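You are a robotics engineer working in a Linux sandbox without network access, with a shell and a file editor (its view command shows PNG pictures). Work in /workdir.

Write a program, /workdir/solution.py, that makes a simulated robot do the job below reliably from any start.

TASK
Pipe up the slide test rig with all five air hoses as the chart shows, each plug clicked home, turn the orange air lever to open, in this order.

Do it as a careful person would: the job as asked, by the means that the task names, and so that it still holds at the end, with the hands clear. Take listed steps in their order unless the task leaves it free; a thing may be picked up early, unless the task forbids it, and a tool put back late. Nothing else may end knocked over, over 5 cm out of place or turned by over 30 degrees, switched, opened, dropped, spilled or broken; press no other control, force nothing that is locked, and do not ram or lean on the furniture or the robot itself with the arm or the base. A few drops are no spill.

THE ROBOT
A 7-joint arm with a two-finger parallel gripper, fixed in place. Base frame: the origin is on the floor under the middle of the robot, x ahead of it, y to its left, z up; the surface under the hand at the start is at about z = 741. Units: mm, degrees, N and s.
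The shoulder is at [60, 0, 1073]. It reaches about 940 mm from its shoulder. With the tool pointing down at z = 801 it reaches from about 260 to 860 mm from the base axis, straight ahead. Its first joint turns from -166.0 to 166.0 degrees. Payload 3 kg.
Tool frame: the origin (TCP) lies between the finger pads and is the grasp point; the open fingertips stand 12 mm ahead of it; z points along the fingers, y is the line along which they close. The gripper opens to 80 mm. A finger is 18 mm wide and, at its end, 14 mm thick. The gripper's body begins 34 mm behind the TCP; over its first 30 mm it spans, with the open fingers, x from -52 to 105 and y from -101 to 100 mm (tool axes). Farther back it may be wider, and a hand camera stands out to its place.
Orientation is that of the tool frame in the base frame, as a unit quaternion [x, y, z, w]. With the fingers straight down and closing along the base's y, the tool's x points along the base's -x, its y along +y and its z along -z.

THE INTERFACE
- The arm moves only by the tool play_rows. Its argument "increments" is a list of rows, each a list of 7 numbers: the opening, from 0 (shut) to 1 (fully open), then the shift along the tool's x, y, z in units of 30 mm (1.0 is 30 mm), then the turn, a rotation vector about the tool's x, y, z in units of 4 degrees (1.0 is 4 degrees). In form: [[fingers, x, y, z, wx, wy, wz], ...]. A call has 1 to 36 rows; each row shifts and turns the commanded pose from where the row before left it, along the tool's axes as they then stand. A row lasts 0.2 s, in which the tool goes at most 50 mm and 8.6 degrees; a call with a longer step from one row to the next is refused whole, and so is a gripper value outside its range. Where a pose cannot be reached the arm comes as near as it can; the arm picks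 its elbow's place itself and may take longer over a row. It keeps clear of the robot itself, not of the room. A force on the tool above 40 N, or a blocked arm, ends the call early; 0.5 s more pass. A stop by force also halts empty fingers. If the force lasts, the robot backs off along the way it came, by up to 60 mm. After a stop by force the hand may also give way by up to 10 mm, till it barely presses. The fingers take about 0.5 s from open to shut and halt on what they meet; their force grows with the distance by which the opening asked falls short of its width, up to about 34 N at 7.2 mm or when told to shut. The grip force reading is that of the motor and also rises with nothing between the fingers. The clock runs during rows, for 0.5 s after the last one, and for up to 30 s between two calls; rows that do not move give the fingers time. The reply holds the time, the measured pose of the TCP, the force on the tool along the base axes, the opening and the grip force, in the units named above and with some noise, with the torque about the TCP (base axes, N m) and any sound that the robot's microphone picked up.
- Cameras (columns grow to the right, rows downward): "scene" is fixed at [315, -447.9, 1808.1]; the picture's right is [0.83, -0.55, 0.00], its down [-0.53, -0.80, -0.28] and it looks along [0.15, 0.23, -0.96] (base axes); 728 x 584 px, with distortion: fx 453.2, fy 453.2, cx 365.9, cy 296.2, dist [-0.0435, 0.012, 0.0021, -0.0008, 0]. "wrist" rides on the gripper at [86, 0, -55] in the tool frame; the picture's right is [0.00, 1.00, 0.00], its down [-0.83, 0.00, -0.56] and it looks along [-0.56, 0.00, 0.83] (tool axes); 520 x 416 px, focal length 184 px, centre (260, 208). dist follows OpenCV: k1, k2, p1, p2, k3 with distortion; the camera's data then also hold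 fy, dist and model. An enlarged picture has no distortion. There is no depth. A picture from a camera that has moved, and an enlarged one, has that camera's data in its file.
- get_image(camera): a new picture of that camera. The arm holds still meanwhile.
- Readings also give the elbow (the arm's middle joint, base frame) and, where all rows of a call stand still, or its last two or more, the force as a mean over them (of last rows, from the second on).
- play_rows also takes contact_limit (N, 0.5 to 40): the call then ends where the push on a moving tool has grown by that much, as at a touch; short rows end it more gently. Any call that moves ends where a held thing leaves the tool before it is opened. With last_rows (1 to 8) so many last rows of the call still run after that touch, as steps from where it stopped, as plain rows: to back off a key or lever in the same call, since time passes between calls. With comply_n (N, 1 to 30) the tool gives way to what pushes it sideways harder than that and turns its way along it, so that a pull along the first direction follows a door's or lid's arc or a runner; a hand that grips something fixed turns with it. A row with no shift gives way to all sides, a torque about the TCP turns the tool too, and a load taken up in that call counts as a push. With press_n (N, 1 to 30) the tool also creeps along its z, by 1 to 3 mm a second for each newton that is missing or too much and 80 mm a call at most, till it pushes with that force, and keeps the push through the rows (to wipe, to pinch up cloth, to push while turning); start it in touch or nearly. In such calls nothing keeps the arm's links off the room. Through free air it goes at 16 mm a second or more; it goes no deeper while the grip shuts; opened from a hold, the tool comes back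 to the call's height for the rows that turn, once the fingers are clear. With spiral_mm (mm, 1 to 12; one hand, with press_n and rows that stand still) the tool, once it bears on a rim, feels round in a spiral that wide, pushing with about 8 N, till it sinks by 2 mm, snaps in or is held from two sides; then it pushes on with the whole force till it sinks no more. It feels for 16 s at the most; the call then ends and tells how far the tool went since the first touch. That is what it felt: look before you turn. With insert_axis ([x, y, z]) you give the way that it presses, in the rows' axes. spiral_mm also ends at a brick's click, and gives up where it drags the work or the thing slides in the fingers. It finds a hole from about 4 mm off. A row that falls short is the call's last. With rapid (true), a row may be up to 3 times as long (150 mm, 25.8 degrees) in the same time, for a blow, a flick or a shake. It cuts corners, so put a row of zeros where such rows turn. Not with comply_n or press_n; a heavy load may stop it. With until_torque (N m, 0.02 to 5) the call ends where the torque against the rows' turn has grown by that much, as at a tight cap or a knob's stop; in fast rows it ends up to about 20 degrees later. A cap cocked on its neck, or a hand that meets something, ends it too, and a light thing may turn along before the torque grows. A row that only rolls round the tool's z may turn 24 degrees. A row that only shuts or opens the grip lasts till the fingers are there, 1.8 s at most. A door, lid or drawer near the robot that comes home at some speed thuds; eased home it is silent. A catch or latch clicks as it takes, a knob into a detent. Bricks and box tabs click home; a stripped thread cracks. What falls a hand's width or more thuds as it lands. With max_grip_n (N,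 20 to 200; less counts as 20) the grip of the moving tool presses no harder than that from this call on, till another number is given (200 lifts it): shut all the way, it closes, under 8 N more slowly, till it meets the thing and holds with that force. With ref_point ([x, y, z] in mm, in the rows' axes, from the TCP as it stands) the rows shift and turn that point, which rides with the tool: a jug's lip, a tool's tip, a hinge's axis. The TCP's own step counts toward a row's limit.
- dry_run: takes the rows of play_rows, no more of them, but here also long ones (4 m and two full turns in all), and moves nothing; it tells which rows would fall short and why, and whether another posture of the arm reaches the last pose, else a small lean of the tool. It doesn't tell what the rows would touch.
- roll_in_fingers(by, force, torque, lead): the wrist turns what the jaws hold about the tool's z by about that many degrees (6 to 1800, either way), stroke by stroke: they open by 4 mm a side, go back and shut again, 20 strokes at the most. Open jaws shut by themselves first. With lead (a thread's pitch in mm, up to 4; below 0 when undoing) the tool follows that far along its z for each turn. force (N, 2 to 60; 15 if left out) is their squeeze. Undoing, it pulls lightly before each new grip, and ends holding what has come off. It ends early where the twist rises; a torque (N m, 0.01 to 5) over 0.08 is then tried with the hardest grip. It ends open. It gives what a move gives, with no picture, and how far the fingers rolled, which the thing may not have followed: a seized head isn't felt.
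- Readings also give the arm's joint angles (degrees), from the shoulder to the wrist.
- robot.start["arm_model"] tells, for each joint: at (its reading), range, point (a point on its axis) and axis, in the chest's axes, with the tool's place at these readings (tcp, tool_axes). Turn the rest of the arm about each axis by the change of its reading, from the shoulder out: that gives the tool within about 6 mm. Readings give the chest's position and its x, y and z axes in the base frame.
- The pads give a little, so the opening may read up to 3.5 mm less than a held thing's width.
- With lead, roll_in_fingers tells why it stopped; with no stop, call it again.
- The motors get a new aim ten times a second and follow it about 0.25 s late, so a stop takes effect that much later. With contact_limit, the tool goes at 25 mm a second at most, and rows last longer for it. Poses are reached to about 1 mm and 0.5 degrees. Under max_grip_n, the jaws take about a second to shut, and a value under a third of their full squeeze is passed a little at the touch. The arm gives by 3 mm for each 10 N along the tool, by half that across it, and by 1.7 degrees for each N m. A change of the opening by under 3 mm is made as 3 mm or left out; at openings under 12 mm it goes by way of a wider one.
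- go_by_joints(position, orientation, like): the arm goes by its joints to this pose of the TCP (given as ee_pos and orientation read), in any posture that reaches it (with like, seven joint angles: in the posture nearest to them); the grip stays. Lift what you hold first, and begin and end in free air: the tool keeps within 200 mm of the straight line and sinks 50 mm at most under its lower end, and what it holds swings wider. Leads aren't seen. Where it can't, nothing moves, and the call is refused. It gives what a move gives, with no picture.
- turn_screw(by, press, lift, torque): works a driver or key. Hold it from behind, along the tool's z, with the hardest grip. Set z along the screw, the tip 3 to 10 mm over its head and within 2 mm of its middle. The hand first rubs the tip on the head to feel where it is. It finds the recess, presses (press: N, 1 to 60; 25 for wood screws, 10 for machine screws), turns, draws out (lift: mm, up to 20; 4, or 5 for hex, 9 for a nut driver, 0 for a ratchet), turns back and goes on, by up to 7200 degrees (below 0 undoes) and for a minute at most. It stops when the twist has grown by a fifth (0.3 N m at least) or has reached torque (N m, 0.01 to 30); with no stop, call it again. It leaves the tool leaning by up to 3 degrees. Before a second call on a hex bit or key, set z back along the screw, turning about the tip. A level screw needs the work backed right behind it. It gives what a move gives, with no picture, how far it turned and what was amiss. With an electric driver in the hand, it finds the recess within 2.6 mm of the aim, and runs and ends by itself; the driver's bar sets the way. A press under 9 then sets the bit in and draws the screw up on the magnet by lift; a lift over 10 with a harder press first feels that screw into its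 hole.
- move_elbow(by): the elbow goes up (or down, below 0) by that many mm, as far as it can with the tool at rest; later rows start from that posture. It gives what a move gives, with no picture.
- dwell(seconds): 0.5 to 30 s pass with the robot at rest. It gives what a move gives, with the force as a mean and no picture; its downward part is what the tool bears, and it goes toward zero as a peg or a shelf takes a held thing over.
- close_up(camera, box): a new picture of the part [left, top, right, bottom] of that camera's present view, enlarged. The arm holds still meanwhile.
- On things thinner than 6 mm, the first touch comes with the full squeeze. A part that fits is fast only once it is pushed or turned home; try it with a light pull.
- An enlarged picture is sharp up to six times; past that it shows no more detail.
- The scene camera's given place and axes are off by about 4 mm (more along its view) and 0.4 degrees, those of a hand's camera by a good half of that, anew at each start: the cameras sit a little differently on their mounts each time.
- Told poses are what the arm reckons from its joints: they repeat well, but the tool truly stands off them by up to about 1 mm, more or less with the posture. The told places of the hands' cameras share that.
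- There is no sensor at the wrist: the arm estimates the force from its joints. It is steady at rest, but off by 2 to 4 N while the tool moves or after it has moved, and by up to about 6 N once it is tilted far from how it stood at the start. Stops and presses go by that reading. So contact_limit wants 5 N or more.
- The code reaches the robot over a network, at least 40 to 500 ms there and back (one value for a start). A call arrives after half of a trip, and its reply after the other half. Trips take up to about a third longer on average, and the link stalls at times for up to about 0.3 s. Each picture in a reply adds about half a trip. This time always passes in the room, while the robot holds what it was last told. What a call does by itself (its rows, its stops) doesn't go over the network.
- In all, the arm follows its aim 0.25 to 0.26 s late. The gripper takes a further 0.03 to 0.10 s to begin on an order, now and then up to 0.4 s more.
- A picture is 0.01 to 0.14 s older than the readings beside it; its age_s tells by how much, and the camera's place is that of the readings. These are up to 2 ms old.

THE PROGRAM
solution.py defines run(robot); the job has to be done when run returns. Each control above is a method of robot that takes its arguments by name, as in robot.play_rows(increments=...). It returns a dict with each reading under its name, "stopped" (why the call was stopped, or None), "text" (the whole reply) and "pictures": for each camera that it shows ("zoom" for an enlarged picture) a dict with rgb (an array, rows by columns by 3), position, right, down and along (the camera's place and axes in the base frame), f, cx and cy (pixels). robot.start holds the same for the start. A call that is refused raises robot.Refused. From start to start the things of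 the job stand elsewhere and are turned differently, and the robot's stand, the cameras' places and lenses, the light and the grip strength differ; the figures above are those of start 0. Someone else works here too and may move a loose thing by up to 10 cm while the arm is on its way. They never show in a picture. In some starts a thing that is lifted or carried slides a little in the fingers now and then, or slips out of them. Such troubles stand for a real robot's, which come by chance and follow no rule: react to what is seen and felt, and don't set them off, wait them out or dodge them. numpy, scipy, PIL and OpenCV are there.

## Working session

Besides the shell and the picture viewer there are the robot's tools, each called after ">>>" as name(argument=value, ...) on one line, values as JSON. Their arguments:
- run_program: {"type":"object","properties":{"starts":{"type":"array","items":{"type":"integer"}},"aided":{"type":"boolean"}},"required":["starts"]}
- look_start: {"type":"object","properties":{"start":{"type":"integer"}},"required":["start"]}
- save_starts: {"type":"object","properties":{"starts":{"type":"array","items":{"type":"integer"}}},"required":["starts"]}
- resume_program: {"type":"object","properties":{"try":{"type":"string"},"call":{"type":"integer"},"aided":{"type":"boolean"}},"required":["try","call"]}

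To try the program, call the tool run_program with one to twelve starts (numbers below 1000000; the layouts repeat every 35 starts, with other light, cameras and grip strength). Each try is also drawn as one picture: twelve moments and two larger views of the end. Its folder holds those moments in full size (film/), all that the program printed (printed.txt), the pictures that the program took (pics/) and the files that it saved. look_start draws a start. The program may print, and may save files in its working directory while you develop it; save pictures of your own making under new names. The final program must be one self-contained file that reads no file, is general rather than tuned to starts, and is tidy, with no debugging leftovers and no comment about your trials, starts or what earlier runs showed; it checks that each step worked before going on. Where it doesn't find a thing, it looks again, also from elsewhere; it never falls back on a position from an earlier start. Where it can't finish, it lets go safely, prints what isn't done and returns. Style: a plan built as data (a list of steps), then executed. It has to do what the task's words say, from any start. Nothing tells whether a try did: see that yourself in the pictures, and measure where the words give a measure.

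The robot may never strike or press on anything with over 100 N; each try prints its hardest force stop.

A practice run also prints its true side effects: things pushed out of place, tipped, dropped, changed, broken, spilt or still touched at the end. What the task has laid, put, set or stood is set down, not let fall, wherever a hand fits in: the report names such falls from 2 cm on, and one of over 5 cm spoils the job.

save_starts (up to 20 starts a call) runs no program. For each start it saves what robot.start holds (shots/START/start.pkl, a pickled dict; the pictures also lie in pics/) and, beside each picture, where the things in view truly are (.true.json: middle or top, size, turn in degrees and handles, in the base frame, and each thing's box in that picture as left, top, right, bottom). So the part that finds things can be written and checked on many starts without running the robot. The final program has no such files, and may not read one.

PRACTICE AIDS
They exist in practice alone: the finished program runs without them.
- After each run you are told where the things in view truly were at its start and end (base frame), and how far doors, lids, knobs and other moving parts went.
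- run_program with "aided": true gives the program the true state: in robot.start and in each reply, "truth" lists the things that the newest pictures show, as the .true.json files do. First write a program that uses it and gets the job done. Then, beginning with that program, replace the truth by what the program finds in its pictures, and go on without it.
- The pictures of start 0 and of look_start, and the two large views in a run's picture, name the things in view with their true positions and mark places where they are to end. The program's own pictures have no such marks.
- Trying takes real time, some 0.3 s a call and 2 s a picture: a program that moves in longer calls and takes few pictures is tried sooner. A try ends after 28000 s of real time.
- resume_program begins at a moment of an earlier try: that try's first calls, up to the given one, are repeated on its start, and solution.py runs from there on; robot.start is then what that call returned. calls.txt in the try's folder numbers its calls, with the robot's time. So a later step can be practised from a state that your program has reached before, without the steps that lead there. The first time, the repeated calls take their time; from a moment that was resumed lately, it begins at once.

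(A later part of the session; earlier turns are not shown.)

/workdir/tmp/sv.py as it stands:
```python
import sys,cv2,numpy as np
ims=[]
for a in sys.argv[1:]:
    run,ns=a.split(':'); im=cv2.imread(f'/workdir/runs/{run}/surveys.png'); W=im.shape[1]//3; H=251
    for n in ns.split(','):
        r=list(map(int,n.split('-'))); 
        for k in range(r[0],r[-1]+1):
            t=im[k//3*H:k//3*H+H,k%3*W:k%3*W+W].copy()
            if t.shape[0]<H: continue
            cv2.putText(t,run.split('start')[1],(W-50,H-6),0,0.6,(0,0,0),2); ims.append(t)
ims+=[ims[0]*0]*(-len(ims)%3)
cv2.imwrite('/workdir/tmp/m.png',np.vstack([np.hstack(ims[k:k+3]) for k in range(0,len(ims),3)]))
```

>>> run_program(starts=[31,10,26,7,12,13,15,16,17,18,19,21], aided=true)

```text
start 31: the program ran to its end; ended at 630 s after 358 calls; force stops 0; side effects: none; picture: runs/024_start31/film.png
truly, at the start (base frame, mm): red air hose middle [392.0, 322.0, 744.0]; red hose plug middle [506.0, 185.0, 748.0], turned -133.0 degrees; red hose plug middle [536.0, 217.0, 748.0], turned -133.0 degrees; yellow air hose middle [400.0, 521.0, 744.0]; yellow hose plug middle [392.0, 384.0, 748.0], turned -174.0 degrees; yellow hose plug middle [436.0, 388.0, 748.0], turned -174.0 degrees; blue air hose middle [502.0, 457.0, 745.0]; blue hose plug middle [521.0, 355.0, 748.0], turned -158.0 degrees; blue hose plug middle [562.0, 372.0, 748.0], turned -158.0 degrees; yellow air hose middle [685.0, 181.0, 745.0]; yellow hose plug middle [626.0, 306.0, 748.0], turned 22.0 degrees; yellow hose plug middle [668.0, 317.0, 748.0], turned 16.0 degrees; blue air hose middle [691.0, 102.0, 745.0]; blue hose plug middle [603.0, 162.0, 748.0], turned 44.0 degrees; blue hose plug middle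 [625.0, 169.0, 749.0], turned 63.0 degrees; orange air lever middle [483.0, 629.0, 836.0], turned to 0.0 degrees (shut 0.0, open 90.0)
truly, at the end (base frame, mm): red air hose middle [448.0, 404.0, 755.0]; red hose plug middle [676.0, 379.0, 783.0], turned -44.0 degrees; red hose plug middle [429.0, 627.0, 782.0], turned -45.0 degrees; yellow air hose middle [497.0, 395.0, 755.0]; yellow hose plug middle [652.0, 404.0, 782.0], turned -44.0 degrees; yellow hose plug middle [500.0, 556.0, 782.0], turned -45.0 degrees; blue air hose middle [573.0, 409.0, 768.0]; blue hose plug middle [555.0, 500.0, 782.0], turned 134.0 degrees; blue hose plug middle [627.0, 429.0, 782.0], turned 141.0 degrees; yellow air hose middle [726.0, 214.0, 756.0]; yellow hose plug middle [701.0, 355.0, 782.0], turned -44.0 degrees; yellow hose plug middle [853.0, 203.0, 782.0], turned -45.0 degrees; blue air hose middle [713.0, 217.0, 760.0]; blue hose plug middle [726.0, 330.0, 783.0], turned -45.0 degrees; blue hose plug middle [797.0, 259.0, 782.0], turned -45.0 degrees; orange air lever middle [431.0, 629.0, 836.0], turned to 90.0 degrees (shut 0.0, open 90.0)
truly, parts that move: orange air lever turns from 0 (shut) to 90 (open) degrees: 0 at the start, 0 to 90 on the way, 90 at the end
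PAIRS OK [630s c358] !! done | surveys 23 tugs 9 setbacks 7 pops 0 lay 0 hang 2 stray 0

start 10: the program ran to its end; ended at 719 s after 398 calls; force stops 0; side effects: none; picture: runs/024_start10/film.png
truly, at the start (base frame, mm): red air hose middle [364.0, -172.0, 744.0]; red hose plug middle [390.0, -348.0, 748.0], turned -164.0 degrees; red hose plug middle [433.0, -336.0, 748.0], turned -164.0 degrees; yellow air hose middle [422.0, -34.0, 744.0]; yellow hose plug middle [450.0, -169.0, 748.0], turned -159.0 degrees; yellow hose plug middle [491.0, -153.0, 748.0], turned -159.0 degrees; blue air hose middle [572.0, 79.0, 744.0]; blue hose plug middle [516.0, 1.0, 748.0], turned 142.0 degrees; blue hose plug middle [550.0, -26.0, 748.0], turned 142.0 degrees; yellow air hose middle [455.0, -364.0, 747.0]; yellow hose plug middle [475.0, -244.0, 748.0], turned 7.0 degrees; yellow hose plug middle [518.0, -239.0, 748.0], turned 7.0 degrees; blue air hose middle [576.0, -406.0, 744.0]; blue hose plug middle [525.0, -325.0, 748.0], turned 33.0 degrees; blue hose plug middle [561.0, -302.0, 748.0], turned 33.0 degrees; orange air lever middle [636.0, 104.0, 836.0], turned to 0.0 degrees (shut 0.0, open 90.0)
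truly, at the end (base frame, mm): red air hose middle [467.0, -45.0, 754.0]; red hose plug middle [596.0, -210.0, 782.0], turned -90.0 degrees; red hose plug middle [597.0, 140.0, 782.0], turned -90.0 degrees; yellow air hose middle [482.0, -65.0, 756.0]; yellow hose plug middle [596.0, -175.0, 783.0], turned -90.0 degrees; yellow hose plug middle [596.0, 40.0, 782.0], turned -90.0 degrees; blue air hose middle [519.0, -117.0, 773.0]; blue hose plug middle [597.0, -140.0, 783.0], turned -90.0 degrees; blue hose plug middle [596.0, -40.0, 783.0], turned -90.0 degrees; yellow air hose middle [485.0, -351.0, 761.0]; yellow hose plug middle [597.0, -245.0, 782.0], turned -90.0 degrees; yellow hose plug middle [597.0, -460.0, 782.0], turned -90.0 degrees; blue air hose middle [509.0, -338.0, 764.0]; blue hose plug middle [597.0, -280.0, 782.0], turned 88.0 degrees; blue hose plug middle [597.0, -380.0, 782.0], turned -90.0 degrees; orange air lever middle [600.0, 140.0, 836.0], turned to 90.0 degrees (shut 0.0, open 90.0)
truly, parts that move: orange air lever turns from 0 (shut) to 90 (open) degrees: 0 at the start, 0 to 90 on the way, 90 at the end
PAIRS OK [719s c398] !! done | surveys 23 tugs 7 setbacks 4 pops 0 lay 2 hang 0 stray 0

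start 26: the program ran to its end; ended at 526 s after 321 calls; force stops 0; side effects: none; picture: runs/024_start26/film.png
truly, at the start (base frame, mm): red air hose middle [449.0, 122.0, 669.0]; red hose plug middle [573.0, 74.0, 748.0], turned -95.0 degrees; red hose plug middle [581.0, 117.0, 749.0], turned -91.0 degrees; yellow air hose middle [440.0, 521.0, 745.0]; yellow hose plug middle [462.0, 385.0, 748.0], turned -160.0 degrees; yellow hose plug middle [502.0, 399.0, 748.0], turned -162.0 degrees; blue air hose middle [403.0, 543.0, 746.0]; blue hose plug middle [467.0, 459.0, 749.0], turned -135.0 degrees; blue hose plug middle [493.0, 498.0, 749.0], turned -137.0 degrees; yellow air hose middle [657.0, 228.0, 744.0]; yellow hose plug middle [554.0, 319.0, 748.0], turned 39.0 degrees; yellow hose plug middle [588.0, 347.0, 748.0], turned 39.0 degrees; blue air hose middle [802.0, 205.0, 744.0]; blue hose plug middle [707.0, 229.0, 748.0], turned 73.0 degrees; blue hose plug middle [720.0, 271.0, 748.0], turned 73.0 degrees; orange air lever middle [483.0, 629.0, 836.0], turned to 0.0 degrees (shut 0.0, open 90.0)
truly, at the end (base frame, mm): red air hose middle [446.0, 397.0, 756.0]; red hose plug middle [676.0, 379.0, 783.0], turned -46.0 degrees; red hose plug middle [429.0, 627.0, 782.0], turned -44.0 degrees; yellow air hose middle [471.0, 456.0, 759.0]; yellow hose plug middle [651.0, 405.0, 782.0], turned -47.0 degrees; yellow hose plug middle [500.0, 556.0, 782.0], turned -45.0 degrees; blue air hose middle [539.0, 405.0, 762.0]; blue hose plug middle [627.0, 429.0, 782.0], turned -45.0 degrees; blue hose plug middle [556.0, 500.0, 782.0], turned -45.0 degrees; yellow air hose middle [723.0, 190.0, 767.0]; yellow hose plug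 middle [701.0, 355.0, 782.0], turned -45.0 degrees; yellow hose plug middle [853.0, 203.0, 782.0], turned -45.0 degrees; blue air hose middle [757.0, 288.0, 769.0]; blue hose plug middle [726.0, 330.0, 782.0], turned -46.0 degrees; blue hose plug middle [797.0, 259.0, 782.0], turned 135.0 degrees; orange air lever middle [431.0, 629.0, 836.0], turned to 90.0 degrees (shut 0.0, open 90.0)
truly, parts that move: orange air lever turns from 0 (shut) to 90 (open) degrees: 0 at the start, 0 to 90 on the way, 90 at the end
PAIRS OK [526s c321] !! done | surveys 18 tugs 7 setbacks 0 pops 0 lay 0 hang 0 stray 0

start 7: the program ran to its end; ended at 660 s after 426 calls; force stops 1, the hardest at 40 N; side effects: none; picture: runs/024_start7/film.png
truly, at the start (base frame, mm): red air hose middle [277.0, 298.0, 744.0]; red hose plug middle [419.0, 191.0, 748.0], turned -119.0 degrees; red hose plug middle [440.0, 229.0, 748.0], turned -120.0 degrees; yellow air hose middle [253.0, 513.0, 744.0]; yellow hose plug middle [312.0, 389.0, 748.0], turned -145.0 degrees; yellow hose plug middle [348.0, 413.0, 748.0], turned -145.0 degrees; blue air hose middle [237.0, 592.0, 746.0]; blue hose plug middle [323.0, 529.0, 748.0], turned -123.0 degrees; blue hose plug middle [334.0, 570.0, 748.0], turned -112.0 degrees; yellow air hose middle [582.0, 206.0, 744.0]; yellow hose plug middle [467.0, 283.0, 748.0], turned 47.0 degrees; yellow hose plug middle [497.0, 315.0, 748.0], turned 47.0 degrees; blue air hose middle [664.0, 257.0, 744.0]; blue hose plug middle [564.0, 278.0, 748.0], turned 66.0 degrees; blue hose plug middle [581.0, 319.0, 748.0], turned 66.0 degrees; orange air lever middle [377.0, 664.0, 836.0], turned to 0.0 degrees (shut 0.0, open 90.0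)
truly, at the end (base frame, mm): red air hose middle [345.0, 426.0, 755.0]; red hose plug middle [570.0, 415.0, 782.0], turned -45.0 degrees; red hose plug middle [323.0, 662.0, 782.0], turned -45.0 degrees; yellow air hose middle [375.0, 443.0, 755.0]; yellow hose plug middle [545.0, 440.0, 782.0], turned -46.0 degrees; yellow hose plug middle [394.0, 592.0, 782.0], turned -45.0 degrees; blue air hose middle [424.0, 441.0, 775.0]; blue hose plug middle [521.0, 464.0, 783.0], turned -53.0 degrees; blue hose plug middle [450.0, 535.0, 783.0], turned -52.0 degrees; yellow air hose middle [591.0, 246.0, 762.0]; yellow hose plug middle [595.0, 390.0, 782.0], turned -45.0 degrees; yellow hose plug middle [747.0, 238.0, 782.0], turned -46.0 degrees; blue air hose middle [591.0, 293.0, 772.0]; blue hose plug middle [620.0, 365.0, 782.0], turned -47.0 degrees; blue hose plug middle [690.0, 295.0, 783.0], turned -91.0 degrees; orange air lever middle [325.0, 664.0, 836.0], turned to 90.0 degrees (shut 0.0, open 90.0)
truly, parts that move: orange air lever turns from 0 (shut) to 90 (open) degrees: 0 at the start, 0 to 90 on the way, 90 at the end
PAIRS OK [660s c426] !! done | surveys 28 tugs 12 setbacks 7 pops 1 lay 3 hang 0 stray 0

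start 12: the program ran to its end; ended at 731 s after 391 calls; force stops 0; side effects: none; picture: runs/024_start12/film.png
truly, at the start (base frame, mm): red air hose middle [408.0, 43.0, 714.0]; red hose plug middle [564.0, -13.0, 748.0], turned -100.0 degrees; red hose plug middle [574.0, 30.0, 748.0], turned -101.0 degrees; yellow air hose middle [270.0, 376.0, 744.0]; yellow hose plug middle [354.0, 267.0, 748.0], turned -133.0 degrees; yellow hose plug middle [384.0, 298.0, 748.0], turned -133.0 degrees; blue air hose middle [362.0, 473.0, 744.0]; blue hose plug middle [391.0, 374.0, 748.0], turned -152.0 degrees; blue hose plug middle [430.0, 394.0, 748.0], turned -152.0 degrees; yellow air hose middle [611.0, 153.0, 745.0]; yellow hose plug middle [555.0, 236.0, 748.0], turned 75.0 degrees; yellow hose plug middle [566.0, 278.0, 748.0], turned 75.0 degrees; blue air hose middle [706.0, 71.0, 745.0]; blue hose plug middle [625.0, 135.0, 748.0], turned 39.0 degrees; blue hose plug middle [659.0, 162.0, 748.0], turned 39.0 degrees; orange air lever middle [412.0, 558.0, 836.0], turned to 0.0 degrees (shut 0.0, open 90.0)
truly, at the end (base frame, mm): red air hose middle [391.0, 314.0, 753.0]; red hose plug middle [606.0, 309.0, 783.0], turned -45.0 degrees; red hose plug middle [358.0, 556.0, 782.0], turned -45.0 degrees; yellow air hose middle [407.0, 348.0, 757.0]; yellow hose plug middle [581.0, 333.0, 782.0], turned -45.0 degrees; yellow hose plug middle [429.0, 485.0, 783.0], turned -45.0 degrees; blue air hose middle [465.0, 337.0, 763.0]; blue hose plug middle [556.0, 358.0, 782.0], turned -44.0 degrees; blue hose plug middle [486.0, 429.0, 782.0], turned -45.0 degrees; yellow air hose middle [663.0, 187.0, 764.0]; yellow hose plug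 middle [782.0, 132.0, 783.0], turned 136.0 degrees; yellow hose plug middle [631.0, 283.0, 782.0], turned 137.0 degrees; blue air hose middle [648.0, 152.0, 769.0]; blue hose plug middle [726.0, 188.0, 782.0], turned -44.0 degrees; blue hose plug middle [655.0, 259.0, 783.0], turned -53.0 degrees; orange air lever middle [360.0, 558.0, 836.0], turned to 90.0 degrees (shut 0.0, open 90.0)
truly, parts that move: orange air lever turns from 0 (shut) to 90 (open) degrees: 0 at the start, 0 to 90 on the way, 90 at the end
PAIRS OK [730s c391] !! done | surveys 28 tugs 14 setbacks 8 pops 1 lay 0 hang 0 stray 0

start 13: the program ran to its end; ended at 533 s after 350 calls; force stops 0; side effects: none; picture: runs/024_start13/film.png
truly, at the start (base frame, mm): red air hose middle [350.0, 225.0, 743.0]; red hose plug middle [481.0, 105.0, 748.0], turned -125.0 degrees; red hose plug middle [506.0, 140.0, 748.0], turned -125.0 degrees; yellow air hose middle [346.0, 470.0, 744.0]; yellow hose plug middle [435.0, 439.0, 748.0], turned -156.0 degrees; yellow hose plug middle [475.0, 456.0, 748.0], turned -156.0 degrees; blue air hose middle [321.0, 558.0, 744.0]; blue hose plug middle [378.0, 472.0, 749.0], turned -134.0 degrees; blue hose plug middle [409.0, 503.0, 748.0], turned -135.0 degrees; yellow air hose middle [606.0, 189.0, 744.0]; yellow hose plug middle [485.0, 255.0, 748.0], turned 53.0 degrees; yellow hose plug middle [512.0, 290.0, 748.0], turned 52.0 degrees; blue air hose middle [721.0, 149.0, 745.0]; blue hose plug middle [645.0, 218.0, 748.0], turned 41.0 degrees; blue hose plug middle [680.0, 243.0, 748.0], turned 34.0 degrees; orange air lever middle [377.0, 664.0, 836.0], turned to 0.0 degrees (shut 0.0, open 90.0)
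truly, at the end (base frame, mm): red air hose middle [349.0, 461.0, 768.0]; red hose plug middle [570.0, 415.0, 782.0], turned -46.0 degrees; red hose plug middle [323.0, 662.0, 782.0], turned -44.0 degrees; yellow air hose middle [396.0, 423.0, 754.0]; yellow hose plug middle [545.0, 440.0, 783.0], turned -46.0 degrees; yellow hose plug middle [394.0, 591.0, 782.0], turned -45.0 degrees; blue air hose middle [434.0, 445.0, 764.0]; blue hose plug middle [521.0, 464.0, 783.0], turned -44.0 degrees; blue hose plug middle [450.0, 535.0, 782.0], turned -44.0 degrees; yellow air hose middle [611.0, 238.0, 758.0]; yellow hose plug middle [595.0, 390.0, 783.0], turned -45.0 degrees; yellow hose plug middle [747.0, 238.0, 783.0], turned -46.0 degrees; blue air hose middle [592.0, 281.0, 774.0]; blue hose plug middle [620.0, 365.0, 782.0], turned 135.0 degrees; blue hose plug middle [691.0, 294.0, 782.0], turned -45.0 degrees; orange air lever middle [325.0, 664.0, 836.0], turned to 90.0 degrees (shut 0.0, open 90.0)
truly, parts that move: orange air lever turns from 0 (shut) to 90 (open) degrees: 0 at the start, 0 to 90 on the way, 90 at the end
PAIRS OK [533s c350] !! done | surveys 20 tugs 8 setbacks 1 pops 0 lay 1 hang 0 stray 0

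start 15: the program ran to its end; ended at 808 s after 556 calls; force stops 1, the hardest at 40 N; side effects: none; picture: runs/024_start15/film.png
truly, at the start (base frame, mm): red air hose middle [446.0, 185.0, 744.0]; red hose plug middle [528.0, 27.0, 748.0], turned -145.0 degrees; red hose plug middle [564.0, 52.0, 748.0], turned -145.0 degrees; yellow air hose middle [368.0, 391.0, 744.0]; yellow hose plug middle [446.0, 319.0, 748.0], turned -164.0 degrees; yellow hose plug middle [489.0, 331.0, 748.0], turned -164.0 degrees; blue air hose middle [326.0, 505.0, 745.0]; blue hose plug middle [375.0, 414.0, 748.0], turned -140.0 degrees; blue hose plug middle [408.0, 442.0, 748.0], turned -140.0 degrees; yellow air hose middle [617.0, 68.0, 744.0]; yellow hose plug middle [527.0, 176.0, 748.0], turned 13.0 degrees; yellow hose plug middle [570.0, 186.0, 748.0], turned 13.0 degrees; blue air hose middle [719.0, 100.0, 745.0]; blue hose plug middle [629.0, 150.0, 748.0], turned 49.0 degrees; blue hose plug middle [658.0, 183.0, 748.0], turned 49.0 degrees; orange air lever middle [412.0, 558.0, 836.0], turned to 0.0 degrees (shut 0.0, open 90.0)
truly, at the end (base frame, mm): red air hose middle [381.0, 350.0, 758.0]; red hose plug middle [606.0, 309.0, 783.0], turned -44.0 degrees; red hose plug middle [358.0, 556.0, 782.0], turned 134.0 degrees; yellow air hose middle [482.0, 323.0, 761.0]; yellow hose plug middle [429.0, 486.0, 782.0], turned -45.0 degrees; yellow hose plug middle [581.0, 333.0, 783.0], turned -46.0 degrees; blue air hose middle [472.0, 336.0, 763.0]; blue hose plug middle [556.0, 358.0, 782.0], turned -45.0 degrees; blue hose plug middle [485.0, 429.0, 783.0], turned -44.0 degrees; yellow air hose middle [625.0, 120.0, 759.0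]; yellow hose plug middle [630.0, 284.0, 782.0], turned -45.0 degrees; yellow hose plug middle [783.0, 132.0, 782.0], turned -45.0 degrees; blue air hose middle [615.0, 171.0, 763.0]; blue hose plug middle [726.0, 189.0, 782.0], turned 135.0 degrees; blue hose plug middle [655.0, 259.0, 782.0], turned 134.0 degrees; orange air lever middle [360.0, 558.0, 836.0], turned to 90.0 degrees (shut 0.0, open 90.0)
truly, parts that move: orange air lever turns from 0 (shut) to 90 (open) degrees: 0 at the start, 0 to 90 on the way, 90 at the end
PAIRS OK [808s c556] !! done | surveys 42 tugs 16 setbacks 27 pops 1 lay 1 hang 6 stray 0

start 16: the program ran to its end; ended at 652 s after 420 calls; force stops 1, the hardest at 40 N; side effects: none; picture: runs/024_start16/film.png
truly, at the start (base frame, mm): red air hose middle [357.0, 223.0, 744.0]; red hose plug middle [496.0, 111.0, 748.0], turned -122.0 degrees; red hose plug middle [519.0, 149.0, 748.0], turned -122.0 degrees; yellow air hose middle [502.0, 342.0, 744.0]; yellow hose plug middle [535.0, 208.0, 748.0], turned -157.0 degrees; yellow hose plug middle [576.0, 225.0, 748.0], turned -157.0 degrees; blue air hose middle [355.0, 320.0, 745.0]; blue hose plug middle [446.0, 270.0, 748.0], turned -106.0 degrees; blue hose plug middle [459.0, 312.0, 748.0], turned -106.0 degrees; yellow air hose middle [678.0, 53.0, 744.0]; yellow hose plug middle [576.0, 145.0, 748.0], turned 39.0 degrees; yellow hose plug middle [610.0, 173.0, 748.0], turned 39.0 degrees; blue air hose middle [773.0, 10.0, 745.0]; blue hose plug middle [703.0, 86.0, 748.0], turned 30.0 degrees; blue hose plug middle [741.0, 108.0, 748.0], turned 30.0 degrees; orange air lever middle [447.0, 523.0, 836.0], turned to 0.0 degrees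 (shut 0.0, open 90.0)
truly, at the end (base frame, mm): red air hose middle [411.0, 298.0, 754.0]; red hose plug middle [641.0, 273.0, 783.0], turned -45.0 degrees; red hose plug middle [394.0, 521.0, 782.0], turned -45.0 degrees; yellow air hose middle [506.0, 351.0, 758.0]; yellow hose plug middle [616.0, 298.0, 782.0], turned -45.0 degrees; yellow hose plug middle [464.0, 450.0, 782.0], turned -45.0 degrees; blue air hose middle [481.0, 298.0, 764.0]; blue hose plug middle [592.0, 323.0, 783.0], turned -46.0 degrees; blue hose plug middle [521.0, 393.0, 783.0], turned -45.0 degrees; yellow air hose middle [663.0, 100.0, 760.0]; yellow hose plug middle [666.0, 249.0, 782.0], turned -44.0 degrees; yellow hose plug middle [818.0, 97.0, 782.0], turned -45.0 degrees; blue air hose middle [680.0, 194.0, 772.0]; blue hose plug middle [691.0, 224.0, 782.0], turned 135.0 degrees; blue hose plug middle [761.0, 153.0, 782.0], turned -45.0 degrees; orange air lever middle [396.0, 523.0, 836.0], turned to 90.0 degrees (shut 0.0, open 90.0)
truly, parts that move: orange air lever turns from 0 (shut) to 90 (open) degrees: 0 at the start, 0 to 90 on the way, 90 at the end
PAIRS OK [652s c420] !! done | surveys 23 tugs 8 setbacks 1 pops 1 lay 2 hang 0 stray 0

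start 17: the program ran to its end; ended at 1691 s after 962 calls; force stops 8, the hardest at 46 N; side effects: none; picture: runs/024_start17/film.png
truly, at the start (base frame, mm): red air hose middle [422.0, 284.0, 744.0]; red hose plug middle [505.0, 139.0, 748.0], turned -162.0 degrees; red hose plug middle [547.0, 153.0, 748.0], turned -162.0 degrees; yellow air hose middle [324.0, 545.0, 744.0]; yellow hose plug middle [443.0, 474.0, 748.0], turned -112.0 degrees; yellow hose plug middle [459.0, 515.0, 748.0], turned -112.0 degrees; blue air hose middle [281.0, 622.0, 745.0]; blue hose plug middle [372.0, 572.0, 748.0], turned -106.0 degrees; blue hose plug middle [384.0, 614.0, 748.0], turned -106.0 degrees; yellow air hose middle [628.0, 244.0, 744.0]; yellow hose plug middle [503.0, 303.0, 748.0], turned 56.0 degrees; yellow hose plug middle [528.0, 339.0, 748.0], turned 56.0 degrees; blue air hose middle [678.0, 310.0, 744.0]; blue hose plug middle [591.0, 365.0, 748.0], turned 46.0 degrees; blue hose plug middle [621.0, 396.0, 746.0], turned 46.0 degrees; orange air lever middle [412.0, 700.0, 836.0], turned to 0.0 degrees (shut 0.0, open 90.0)
truly, at the end (base frame, mm): red air hose middle [389.0, 464.0, 752.0]; red hose plug middle [606.0, 450.0, 782.0], turned -45.0 degrees; red hose plug middle [358.0, 698.0, 782.0], turned -45.0 degrees; yellow air hose middle [416.0, 436.0, 755.0]; yellow hose plug middle [540.0, 373.0, 748.0], turned 126.0 degrees; yellow hose plug middle [429.0, 627.0, 782.0], turned -45.0 degrees; blue air hose middle [544.0, 495.0, 787.0]; blue hose plug middle [484.0, 569.0, 781.0], turned 135.0 degrees; blue hose plug middle [556.0, 500.0, 782.0], turned 118.0 degrees; yellow air hose middle [658.0, 277.0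, 757.0]; yellow hose plug middle [631.0, 425.0, 782.0], turned -45.0 degrees; yellow hose plug middle [783.0, 273.0, 782.0], turned -45.0 degrees; blue air hose middle [623.0, 299.0, 764.0]; blue hose plug middle [655.0, 401.0, 782.0], turned -45.0 degrees; blue hose plug middle [726.0, 330.0, 783.0], turned -45.0 degrees; orange air lever middle [412.0, 700.0, 836.0], turned to 0.0 degrees (shut 0.0, open 90.0)
truly, parts that move: orange air lever turns from 0 (shut) to 90 (open) degrees: 0 at the start, 0 to 0 on the way, 0 at the end
PAIRS [('blue', 'A2', 'SHUT A'), ('blue', 'B2', 'SHUT B'), ('red', 'AIR', 'P'), ('yellow', '?', 'OPEN A'), ('yellow', 'B4', 'OPEN B')] [1690s c962] !! Stopped: the yellow hose could not be plugged into A4 and OPEN A. Not done: check_hoses; open_lever | surveys 52 tugs 13 setbacks 13 pops 2 lay 25 hang 3 stray 0

start 18: the program ran to its end; ended at 571 s after 376 calls; force stops 0; side effects: none; picture: runs/024_start18/film.png
truly, at the start (base frame, mm): red air hose middle [305.0, 312.0, 746.0]; red hose plug middle [435.0, 222.0, 748.0], turned -141.0 degrees; red hose plug middle [469.0, 250.0, 748.0], turned -141.0 degrees; yellow air hose middle [325.0, 433.0, 744.0]; yellow hose plug middle [371.0, 303.0, 748.0], turned -151.0 degrees; yellow hose plug middle [410.0, 324.0, 748.0], turned -151.0 degrees; blue air hose middle [223.0, 530.0, 745.0]; blue hose plug middle [307.0, 473.0, 749.0], turned -109.0 degrees; blue hose plug middle [331.0, 523.0, 748.0], turned -106.0 degrees; yellow air hose middle [558.0, 153.0, 744.0]; yellow hose plug middle [511.0, 282.0, 748.0], turned 11.0 degrees; yellow hose plug middle [554.0, 291.0, 748.0], turned 11.0 degrees; blue air hose middle [736.0, 118.0,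 744.0]; blue hose plug middle [642.0, 144.0, 748.0], turned 73.0 degrees; blue hose plug middle [655.0, 186.0, 748.0], turned 73.0 degrees; orange air lever middle [377.0, 594.0, 836.0], turned to 0.0 degrees (shut 0.0, open 90.0)
truly, at the end (base frame, mm): red air hose middle [367.0, 394.0, 763.0]; red hose plug middle [570.0, 344.0, 782.0], turned -45.0 degrees; red hose plug middle [323.0, 592.0, 782.0], turned -45.0 degrees; yellow air hose middle [398.0, 416.0, 757.0]; yellow hose plug middle [546.0, 369.0, 782.0], turned -45.0 degrees; yellow hose plug middle [394.0, 521.0, 782.0], turned -45.0 degrees; blue air hose middle [418.0, 360.0, 761.0]; blue hose plug middle [521.0, 393.0, 783.0], turned -45.0 degrees; blue hose plug middle [450.0, 464.0, 782.0], turned -45.0 degrees; yellow air hose middle [598.0, 168.0, 756.0]; yellow hose plug middle [595.0, 319.0, 782.0], turned -45.0 degrees; yellow hose plug middle [747.0, 167.0, 781.0], turned -47.0 degrees; blue air hose middle [589.0, 230.0, 772.0]; blue hose plug middle [691.0, 223.0, 782.0], turned -43.0 degrees; blue hose plug middle [620.0, 295.0, 782.0], turned -44.0 degrees; orange air lever middle [325.0, 594.0, 836.0], turned to 90.0 degrees (shut 0.0, open 90.0)
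truly, parts that move: orange air lever turns from 0 (shut) to 90 (open) degrees: 0 at the start, 0 to 90 on the way, 90 at the end
PAIRS OK [571s c376] !! done | surveys 27 tugs 11 setbacks 9 pops 1 lay 1 hang 0 stray 0

start 19: the program ran to its end; ended at 902 s after 513 calls; force stops 1, the hardest at 40 N; side effects: none; picture: runs/024_start19/film.png
truly, at the start (base frame, mm): red air hose middle [366.0, -110.0, 747.0]; red hose plug middle [425.0, -201.0, 748.0], turned 178.0 degrees; red hose plug middle [469.0, -202.0, 748.0], turned 178.0 degrees; yellow air hose middle [374.0, 60.0, 744.0]; yellow hose plug middle [391.0, -77.0, 748.0], turned -164.0 degrees; yellow hose plug middle [433.0, -65.0, 748.0], turned -164.0 degrees; blue air hose middle [578.0, 77.0, 744.0]; blue hose plug middle [528.0, -4.0, 748.0], turned 146.0 degrees; blue hose plug middle [565.0, -29.0, 748.0], turned 146.0 degrees; yellow air hose middle [535.0, -398.0, 744.0]; yellow hose plug middle [510.0, -263.0, 748.0], turned 1.0 degrees; yellow hose plug middle [554.0, -262.0, 748.0], turned 1.0 degrees; blue air hose middle [455.0, -439.0, 745.0]; blue hose plug middle [432.0, -338.0, 748.0], turned 0.0 degrees; blue hose plug middle [476.0, -338.0, 748.0], turned 0.0 degrees; orange air lever middle [636.0, 104.0, 836.0], turned to 0.0 degrees (shut 0.0, open 90.0)
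truly, at the end (base frame, mm): red air hose middle [499.0, -106.0, 757.0]; red hose plug middle [597.0, -210.0, 782.0], turned -88.0 degrees; red hose plug middle [597.0, 140.0, 782.0], turned -90.0 degrees; yellow air hose middle [474.0, -59.0, 755.0]; yellow hose plug middle [597.0, -175.0, 782.0], turned -90.0 degrees; yellow hose plug middle [596.0, 40.0, 782.0], turned -90.0 degrees; blue air hose middle [514.0, -63.0, 771.0]; blue hose plug middle [597.0, -140.0, 783.0], turned -89.0 degrees; blue hose plug middle [597.0, -40.0, 782.0], turned -90.0 degrees; yellow air hose middle [523.0, -343.0, 769.0]; yellow hose plug middle [597.0, -245.0, 782.0], turned 88.0 degrees; yellow hose plug middle [597.0, -460.0, 782.0], turned -91.0 degrees; blue air hose middle [522.0, -331.0, 757.0]; blue hose plug middle [597.0, -280.0, 781.0], turned -90.0 degrees; blue hose plug middle [597.0, -380.0, 782.0], turned -90.0 degrees; orange air lever middle [599.0, 140.0, 836.0], turned to 90.0 degrees (shut 0.0, open 90.0)
truly, parts that move: orange air lever turns from 0 (shut) to 90 (open) degrees: 0 at the start, 0 to 90 on the way, 90 at the end
PAIRS OK [902s c513] !! done | surveys 34 tugs 17 setbacks 12 pops 1 lay 1 hang 3 stray 0

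start 21: the program ran to its end; ended at 493 s after 282 calls; force stops 0; side effects: none; picture: runs/024_start21/film.png
truly, at the start (base frame, mm): red air hose middle [172.0, -297.0, 744.0]; red hose plug middle [45.0, -422.0, 748.0], turned 142.0 degrees; red hose plug middle [80.0, -449.0, 748.0], turned 142.0 degrees; yellow air hose middle [340.0, -308.0, 744.0]; yellow hose plug middle [256.0, -402.0, 748.0], turned 128.0 degrees; yellow hose plug middle [283.0, -436.0, 748.0], turned 128.0 degrees; blue air hose middle [452.0, -293.0, 745.0]; blue hose plug middle [353.0, -323.0, 748.0], turned 119.0 degrees; blue hose plug middle [375.0, -362.0, 748.0], turned 119.0 degrees; yellow air hose middle [68.0, -572.0, 744.0]; yellow hose plug middle [151.0, -475.0, 748.0], turned -32.0 degrees; yellow hose plug middle [188.0, -498.0, 748.0], turned -32.0 degrees; blue air hose middle [47.0, -692.0, 745.0]; blue hose plug middle [120.0, -620.0, 748.0], turned -58.0 degrees; blue hose plug middle [144.0, -657.0, 748.0], turned -58.0 degrees; orange air lever middle [558.0, -341.0, 836.0], turned to 0.0 degrees (shut 0.0, open 90.0)
truly, at the end (base frame, mm): red air hose middle [335.0, -307.0, 754.0]; red hose plug middle [309.0, -535.0, 782.0], turned -135.0 degrees; red hose plug middle [556.0, -288.0, 782.0], turned -135.0 degrees; yellow air hose middle [355.0, -372.0, 757.0]; yellow hose plug middle [333.0, -510.0, 783.0], turned -134.0 degrees; yellow hose plug middle [486.0, -358.0, 782.0], turned -135.0 degrees; blue air hose middle [329.0, -381.0, 762.0]; blue hose plug middle [358.0, -486.0, 782.0], turned -135.0 degrees; blue hose plug middle [429.0, -415.0, 783.0], turned -134.0 degrees; yellow air hose middle [132.0, -557.0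, 757.0]; yellow hose plug middle [284.0, -560.0, 783.0], turned -136.0 degrees; yellow hose plug middle [132.0, -712.0, 783.0], turned -135.0 degrees; blue air hose middle [146.0, -568.0, 766.0]; blue hose plug middle [259.0, -585.0, 783.0], turned -133.0 degrees; blue hose plug middle [189.0, -655.0, 782.0], turned -135.0 degrees; orange air lever middle [558.0, -290.0, 836.0], turned to 90.0 degrees (shut 0.0, open 90.0)
truly, parts that move: orange air lever turns from 0 (shut) to 90 (open) degrees: 0 at the start, 0 to 90 on the way, 90 at the end
PAIRS OK [493s c282] !! done | surveys 16 tugs 3 setbacks 1 pops 0 lay 1 hang 0 stray 0
```

```bash
cd /workdir; cp -r src tmp/src_v5; cat tmp/brief.sh; tmp/brief.sh 024_start17 150 | head -150
```

```text
#!/bin/bash
# compact view of a run's log
grep -v "sight\|push True\|swing\|frame\|hose not whole" /workdir/runs/$1/log.txt | sed -E 's/ j \[.*//; s/ +/ /g; s/\[ /[/g; s/(A2|A4|B2|B4|P|AIR|SHUT [AB]|OPEN [AB])\(-1[1234]\),?//g; s/\.[0-9]?([] ])/\1/g; s/stopped in row//; s/the force on the tool//' | cut -c1-${2:-150}
[24s c15] survey 0 b:(-53 273 -61),(-92 252 -62),(-84 -51 90),(-40 -50 90) y:(-111 133 -65),(-71 150 -66),(-146 -25 100),(-189 -33 101) r:(-264 -169 -
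[24s c15] PLUG yellow OPEN B [-145 -24 99] cost 0 [-144 -31 757 99 12 ] False
[38s c21] took cost 0 [-145 -31 757 100 12 ] open 21 dz -0 w 11.6
[60s c33] survey 1 b:(-53 274 -61),(-92 253 -62),(-40 -50 90),(-83 -51 90) y:(-111 133 -65),(-71 151 -63),(-188 -32 101) r:(-264 -169 -117),(-303 -149
[60s c33] PLUG yellow B4 [-187 -32 101] cost 0 [-186 -39 757 101 12 ] False
[74s c39] took cost 0 [-186 -39 757 100 12 ] open 21 dz -0 w 11.6
[92s c51] survey 2 b:(-53 274 -60),(-92 253 -61),(-83 -51 90),(-40 -50 90) y:(-111 133 -66),(-71 151 -65) r:(-265 -169 -118),(-304 -149 -117)
[92s c51] PLUG yellow A4 [-111 133 -65] cost 0 [-114 139 757 -65 12 ] False
[107s c57] took cost 0 [-113 139 757 -66 12 ] open 21 dz 0 w 11.8
[125s c69] survey 3 b:(-53 274 -60),(-92 253 -60),(-83 -51 90),(-40 -50 90) y:(-69 151 -69) r:(-264 -169 -117),(-303 -149 -116)
[125s c69] PLUG yellow OPEN A [-68 151 -69] cost 2 [-70 154 757 -27 12 ] False
[138s c75] took cost 2 [-70 154 757 -27 12 ] open 42 dz -0 w 11.6
[141s c77] LAY READY
[141s c77] set down [-146 219 756 1 10]
[154s c86] survey 4 b:(-53 274 -60),(-92 253 -61),(-84 -50 90),(-40 -50 90) y:(-134 217 2) r:(-264 -169 -117),(-303 -149 -117)
[154s c86] PLUG yellow OPEN A [-133 216 2] cost 0 [-140 216 757 2 12 ] False
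[167s c92] took cost 0 [-140 216 757 -0 12 ] open 21 dz 0 w 11.6
[184s c104] survey 5 b:(-92 253 -61),(-83 -51 91),(-40 -50 90) y: r:(-264 -169 -117),(-304 -149 -117)
[184s c104] TUG blue [array([-83.2, -50.9, 91]), array([-39.9, -50 , 89])]
[198s c109] play_rows  10:  changed by as much as was ask [] F [-4.9, -3.6, 5]
[200s c111] took cost 6 [-39 -126 756 -16 25 ] open 67 dz 1 w 0.0
[200s c111] !! B2 - SHUT B: the jaws are not cleanly on the blue hose
[208s c118] survey 6 b:(-92 253 -60),(-83 -51 90) y: r:(-264 -169 -117),(-303 -149 -117)
[208s c118] TUG blue [array([-82.8, -50.6, 90]), array([-38.7, -48 , 86])]
[214s c120] !! B2 - SHUT B: the hand cannot get there
[217s c123] survey 7 b:(-92 253 -61),(-83 -51 90) y: r:(-264 -169 -117),(-303 -149 -116)
[217s c123] TUG blue [array([-82.6, -50.7, 89]), array([-38.2, -47.2, 85])]
[230s c128] play_rows  10:  changed by as much as was ask [] F [-0.6, -2.1, 0]
[232s c130] took cost 2 [-79 -123 756 -28 14 ] open 50 dz 0 w 2.8
[232s c130] set down [-270 -284 760 -78 0 ]
[248s c139] survey 8 b:(-67 -152 27),(-92 253 -61),(-226 -222 40) y: r:(-264 -169 -118),(-304 -149 -117)
[248s c139] TUG blue [array([-66.7, -152.2, 26])]
[260s c144] play_rows  10:  changed by as much as was ask [] F [-0.5, 1.1, 0]
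[263s c146] took cost 0 [-156 -241 754 77 0 ] open 17 dz 1 w 2.4
[263s c146] set down [-231 -371 760 70 0 ]
[276s c155] survey 9 b:(-218 -231 44),(-53 274 -57),(-92 253 -61),(-203 -243 74) y: r:(-264 -169 -116),(-303 -149 -117)
[276s c155] PLUG blue B2 [-217 -231 43] cost 3 [-222 -234 757 -8 12 ] False
[290s c161] took cost 3 [-219 -231 757 -9 12 ] open 52 dz 0 w 11.8
[294s c163] LAY READY
[294s c163] set down [-113 -54 757 -0 11]
[300s c165] play_rows  7:  changed by as much as was aske [] F [-0.8, 0.4, 1]
[307s c173] survey 10 b:(-174 -260 -44),(-92 253 -62),(-116 -53 0) y: r:(-242 -168 -110),(-308 -149 -115)
[307s c173] PLUG blue B2 [-116 -52 0] cost 0 [-123 -52 757 0 12 ] False
[319s c179] took cost 0 [-123 -52 757 0 12 ] open 21 dz -0 w 11.6
[335s c191] survey 11 b:(-173 -267 -67),(-91 253 -61) y: r:(-240 -168 -110),(-308 -149 -114)
[335s c191] PLUG blue SHUT B [-173 -266 -67] cost 0 [-176 -260 757 -67 12 ] False
[347s c197] took cost 0 [-175 -259 757 -69 12 ] open 21 dz 0 w 11.6
[366s c209] survey 12 b:(-92 253 -61) y: r:(-240 -168 -109),(-308 -149 -115)
[366s c209] PLUG blue A2 [-91 252 -60] cost 0 [-94 257 757 -45 12 ] False
[372s c211] !! A2 - SHUT A: there is no room for the jaws
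[375s c214] survey 13 b:(-92 253 -61) y: r:(-240 -168 -109),(-308 -149 -115)
[375s c214] PLUG blue A2 [-91 252 -61] cost 0 [-94 257 757 -46 12 ] False
[381s c216] !! A2 - SHUT A: there is no room for the jaws
[384s c219] survey 14 b:(-92 253 -61) y: r:(-241 -168 -110),(-308 -149 -114)
[384s c219] TUG blue [array([-91.7, 252.7, -60])]
[396s c224] play_rows  9:  changed by as much as was aske [] F [0.5, 0.1, 1]
[398s c226] took cost 0 [-121 305 754 -55 0 ] open 17 dz 0 w 2.4
[398s c226] set down [-178 354 760 -39 0 ]
[411s c235] survey 15 b:(-139 310 -40),(-49 279 -41) y: r:(-241 -168 -108),(-308 -149 -114)
[411s c235] TUG blue [array([-49.3, 279.4, -41])]
[424s c240] play_rows  10:  changed by as much as was ask [] F [-0.5, -0.1, 0]
[426s c242] took cost 0 [-102 329 754 -43 0 ] open 17 dz 1 w 2.8
[426s c242] set down [-302 329 760 -1 0 ]
[440s c251] survey 16 b:(-231 336 22),(-156 294 -46) y: r:(-240 -168 -108),(-308 -149 -115)
[440s c251] PLUG blue SHUT A [-155 293 -45] cost 0 [-160 298 757 -45 12 ] False
[452s c257] took cost 0 [-160 298 757 -47 12 ] open 21 dz -0 w 11.6
[470s c269] survey 17 b:(-231 322 97) y: r:(-308 -149 -115),(-240 -167 -109)
[470s c269] TUG blue [array([-231.2, 321.5, 96])]
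[483s c274] play_rows  10:  changed by as much as was ask [] F [0.1, 0.8, 0]
[485s c276] took cost 0 [-203 268 754 2 0 ] open 17 dz 1 w 2.8
[485s c276] set down [-180 130 760 -8 0 ]
[497s c285] survey 18 b:SHUT A(-15),(-157 50 166) y: r:(-240 -168 -108),(-308 -149 -114)
[497s c285] PLUG blue A2 [-156 49 166] cost 0 [-149 48 757 166 12 ] False
[513s c291] took cost 0 [-150 47 757 168 12 ] open 21 dz -0 w 11.6
[536s c304] survey 19 b:SHUT A(-15) y: r:(-240 -168 -109),(-308 -149 -115)
[536s c304] PLUG red AIR [-240 -168 -108] cost 0 [-238 -161 757 -108 17 ] False
[552s c310] took cost 0 [-237 -161 757 -109 17 ] open 21 dz -0 w 11.6
[575s c323] survey 20 b:SHUT A(-15) y: r:(-309 -149 -114)
[575s c323] PLUG red P [-308 -149 -113] cost 0 [-305 -142 757 -113 12 ] False
[590s c329] took cost 0 [-305 -143 757 -114 12 ] open 21 dz 0 w 11.6
[592s c330] play_rows  5: the held thing left the tool; the commanded pose is [] F [1.0, 0.8, -0]
[592s c330] !! P - AIR: the arm did not arrive ( 5: the held thing left the tool; the commanded pose is now the measured one)
[600s c337] survey 21 b:SHUT A(-15) y: r:(-317 -153 -117)
[600s c337] PLUG red P [-316 -152 -117] cost 0 [-313 -146 756 -117 9 ] False
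[615s c343] took cost 0 [-313 -147 756 -117 9 ] open 21 dz 0 w 11.6
[635s c355] survey 22 b:SHUT A(-15) y: r:
[635s c355] TUG yellow [array([-22.7, 27.7, -18])]
[648s c360] play_rows  9:  changed by as much as was aske [] F [0.5, 0.6, 0]
[650s c362] took cost 0 [-93 60 754 -37 0 ] open 17 dz 0 w 1.8
[650s c362] set down [-148 157 760 -65 0 ]
[654s c363] play_rows None ['heard: pop'] F [2.2, 0.0, 0]
[664s c371] survey 23 b:SHUT A(-15) y:OPEN A(-10) r:
[664s c371] TUG yellow [array([-0.6, 270 , 0 ])]
[664s c371] !! A4 - OPEN A: the yellow hose offers no hold
[668s c374] survey 24 b:SHUT A(-15) y:OPEN A(-10) r:
[668s c374] TUG yellow [array([-0.8, 270.3, 0 ])]
[668s c374] !! A4 - OPEN A: the yellow hose offers no hold
[673s c377] survey 25 b:SHUT A(-15) y:OPEN A(-10) r:
[673s c377] TUG yellow [array([-0.4, 270.2, 0 ])]
[673s c377] !! A4 - OPEN A: the yellow hose offers no hold
[678s c380] survey 26 b:SHUT A(-15) y:OPEN A(-16) r:
[678s c380] RESEAT OPEN A
[689s c384] play_rows None ['heard: pop'] F [1.6, 0.4, -1]
[706s c396] survey 27 b:SHUT A(-15) y:(-30 229 -38) r:
[706s c396] TUG yellow [array([-29.5, 229.2, -38 ])]
[712s c398] !! A4 - OPEN A: the hand cannot get there
[716s c401] survey 28 b:SHUT A(-15) y:(-30 229 -37) r:
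[716s c401] TUG yellow [array([-29.7, 229.4, -36])]
[730s c406] play_rows  10:  changed by as much as was ask [] F [0.2, -0.1, -0]
[732s c408] took cost 1 [-73 212 756 35 14 ] open 37 dz 0 w 0.0
[732s c408] !! A4 - OPEN A: the jaws are not cleanly on the yellow hose
[735s c411] !! A hose hangs on a finger; laying it off.
[742s c416] !! A hose hangs on a finger; laying it off.
[749s c421] !! A hose hangs on a finger; laying it off.
[759s c428] survey 29 b:SHUT A(-15) y:(-49 186 -47) r:
[759s c428] PLUG yellow A4 [-49 185 -47] cost 1 [-52 189 757 -17 12 ] False
[772s c434] took cost 1 [-53 188 757 -17 12 ] open 33 dz -0 w 11.6
[782s c438] push False -5:[-6 0 -6 1] 8:[-1 -2 -27 2]
[789s c442] push False -5:[-7 -0 -5 -1] 8:[-1 -1 -29 4]
[791s c443] LAY READY
[791s c443] set down [-120 -10 756 -0 8]
[803s c452] survey 30 b:SHUT A(-16) y:(-116 -13 -18) r:
[803s c452] PLUG yellow A4 [-115 -12 -18 ] cost 0 [-122 -10 757 -18 12 ] False
[816s c458] took cost 0 [-122 -10 757 -18 12 ] open 21 dz -0 w 11.6
[825s c463] push False -5:[-6 -1 -1 -7] 8:[-0 -2 -25 4 ] 11:[0 -2 -33 6]
[834s c467] play_rows  6:  passed its limit at 43 N (the [] F [-5.8, -4.2, 1]
[834s c467] push False -5:[-6 -0 -4 -1] 8:[-2 -0 -7 1]
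[836s c468] LAY READY
[836s c468] set down [-89 80 759 -0 0]
[847s c477] survey 31 b:SHUT A(-16) y:(-83 77 21) r:
[847s c477] PLUG yellow A4 [-82 77 21] cost 0 [-89 74 757 21 12 ] False
[860s c483] took cost 0 [-89 75 757 21 12 ] open 21 dz -0 w 11.6
[869s c488] push False -5:[-6 0 -2 -1] 8:[-0 -1 -25 2] 11:[1 -2 -29 1]
[877s c492] push False -5:[-7 -0 -5 -0] 8:[-2 -1 -31 4]
[879s c493] LAY READY
[879s c493] set down [-119 -9 756 -0 5]
[891s c502] survey 32 b:SHUT A(-16) y:(-115 -10 -10) r:
[891s c502] PLUG yellow A4 [-114 -9 -10] cost 0 [-121 -8 757 -10 12 ] False
[903s c508] took cost 0 [-121 -8 757 -9 12 ] open 21 dz -0 w 11.6
[909s c511] push False -5:[-8 -1 -12 1]
[914s c514] push False -5:[-8 -2 -7 -1]
[916s c515] LAY READY
[916s c515] set down [-93 80 756 0 11]
[928s c524] survey 33 b:SHUT A(-15) y:(-86 80 26) r:
[928s c524] PLUG yellow A4 [-86 80 25] cost 0 [-92 77 757 25 12 ] False
[942s c530] took cost 0 [-93 77 757 24 12 ] open 21 dz 0 w 11.6
[950s c534] push False -5:[-6 0 -3 -0] 8:[-0 -1 -26 4]
[957s c538] play_rows  6:  passed its limit at 46 N (the [] F [-4.6, -3.9, 1]
[957s c538] push False -5:[-7 -1 -8 -0] 8:[-5 -3 -6 1]
[960s c539] LAY READY
```

```bash
cd /workdir; python3 tmp/sv.py 024_start17:5,9,12,14,17,18,19,21,22,23,27,30; cat tmp/pc.py
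```

```text
exec(open('/workdir/tmp/rl.py').read())
# usage: run:call,call ... shows the newest picture at or before each call
ims=[]
for a in sys.argv[1:]:
    run,ns=a.split(':'); start,log=load(run)
    for n in ns.split(','):
        k=int(n)-1
        while not log[k][2]['pictures']: k-=1
        im=cv2.resize(pic(log[k][2])['rgb'],(455,364),interpolation=cv2.INTER_AREA); cv2.putText(im,f'{run.split("start")[1]} c{k+1}',(5,20),0,0.6,(255,0,255),2); ims.append(im)
save(ims,4)
```

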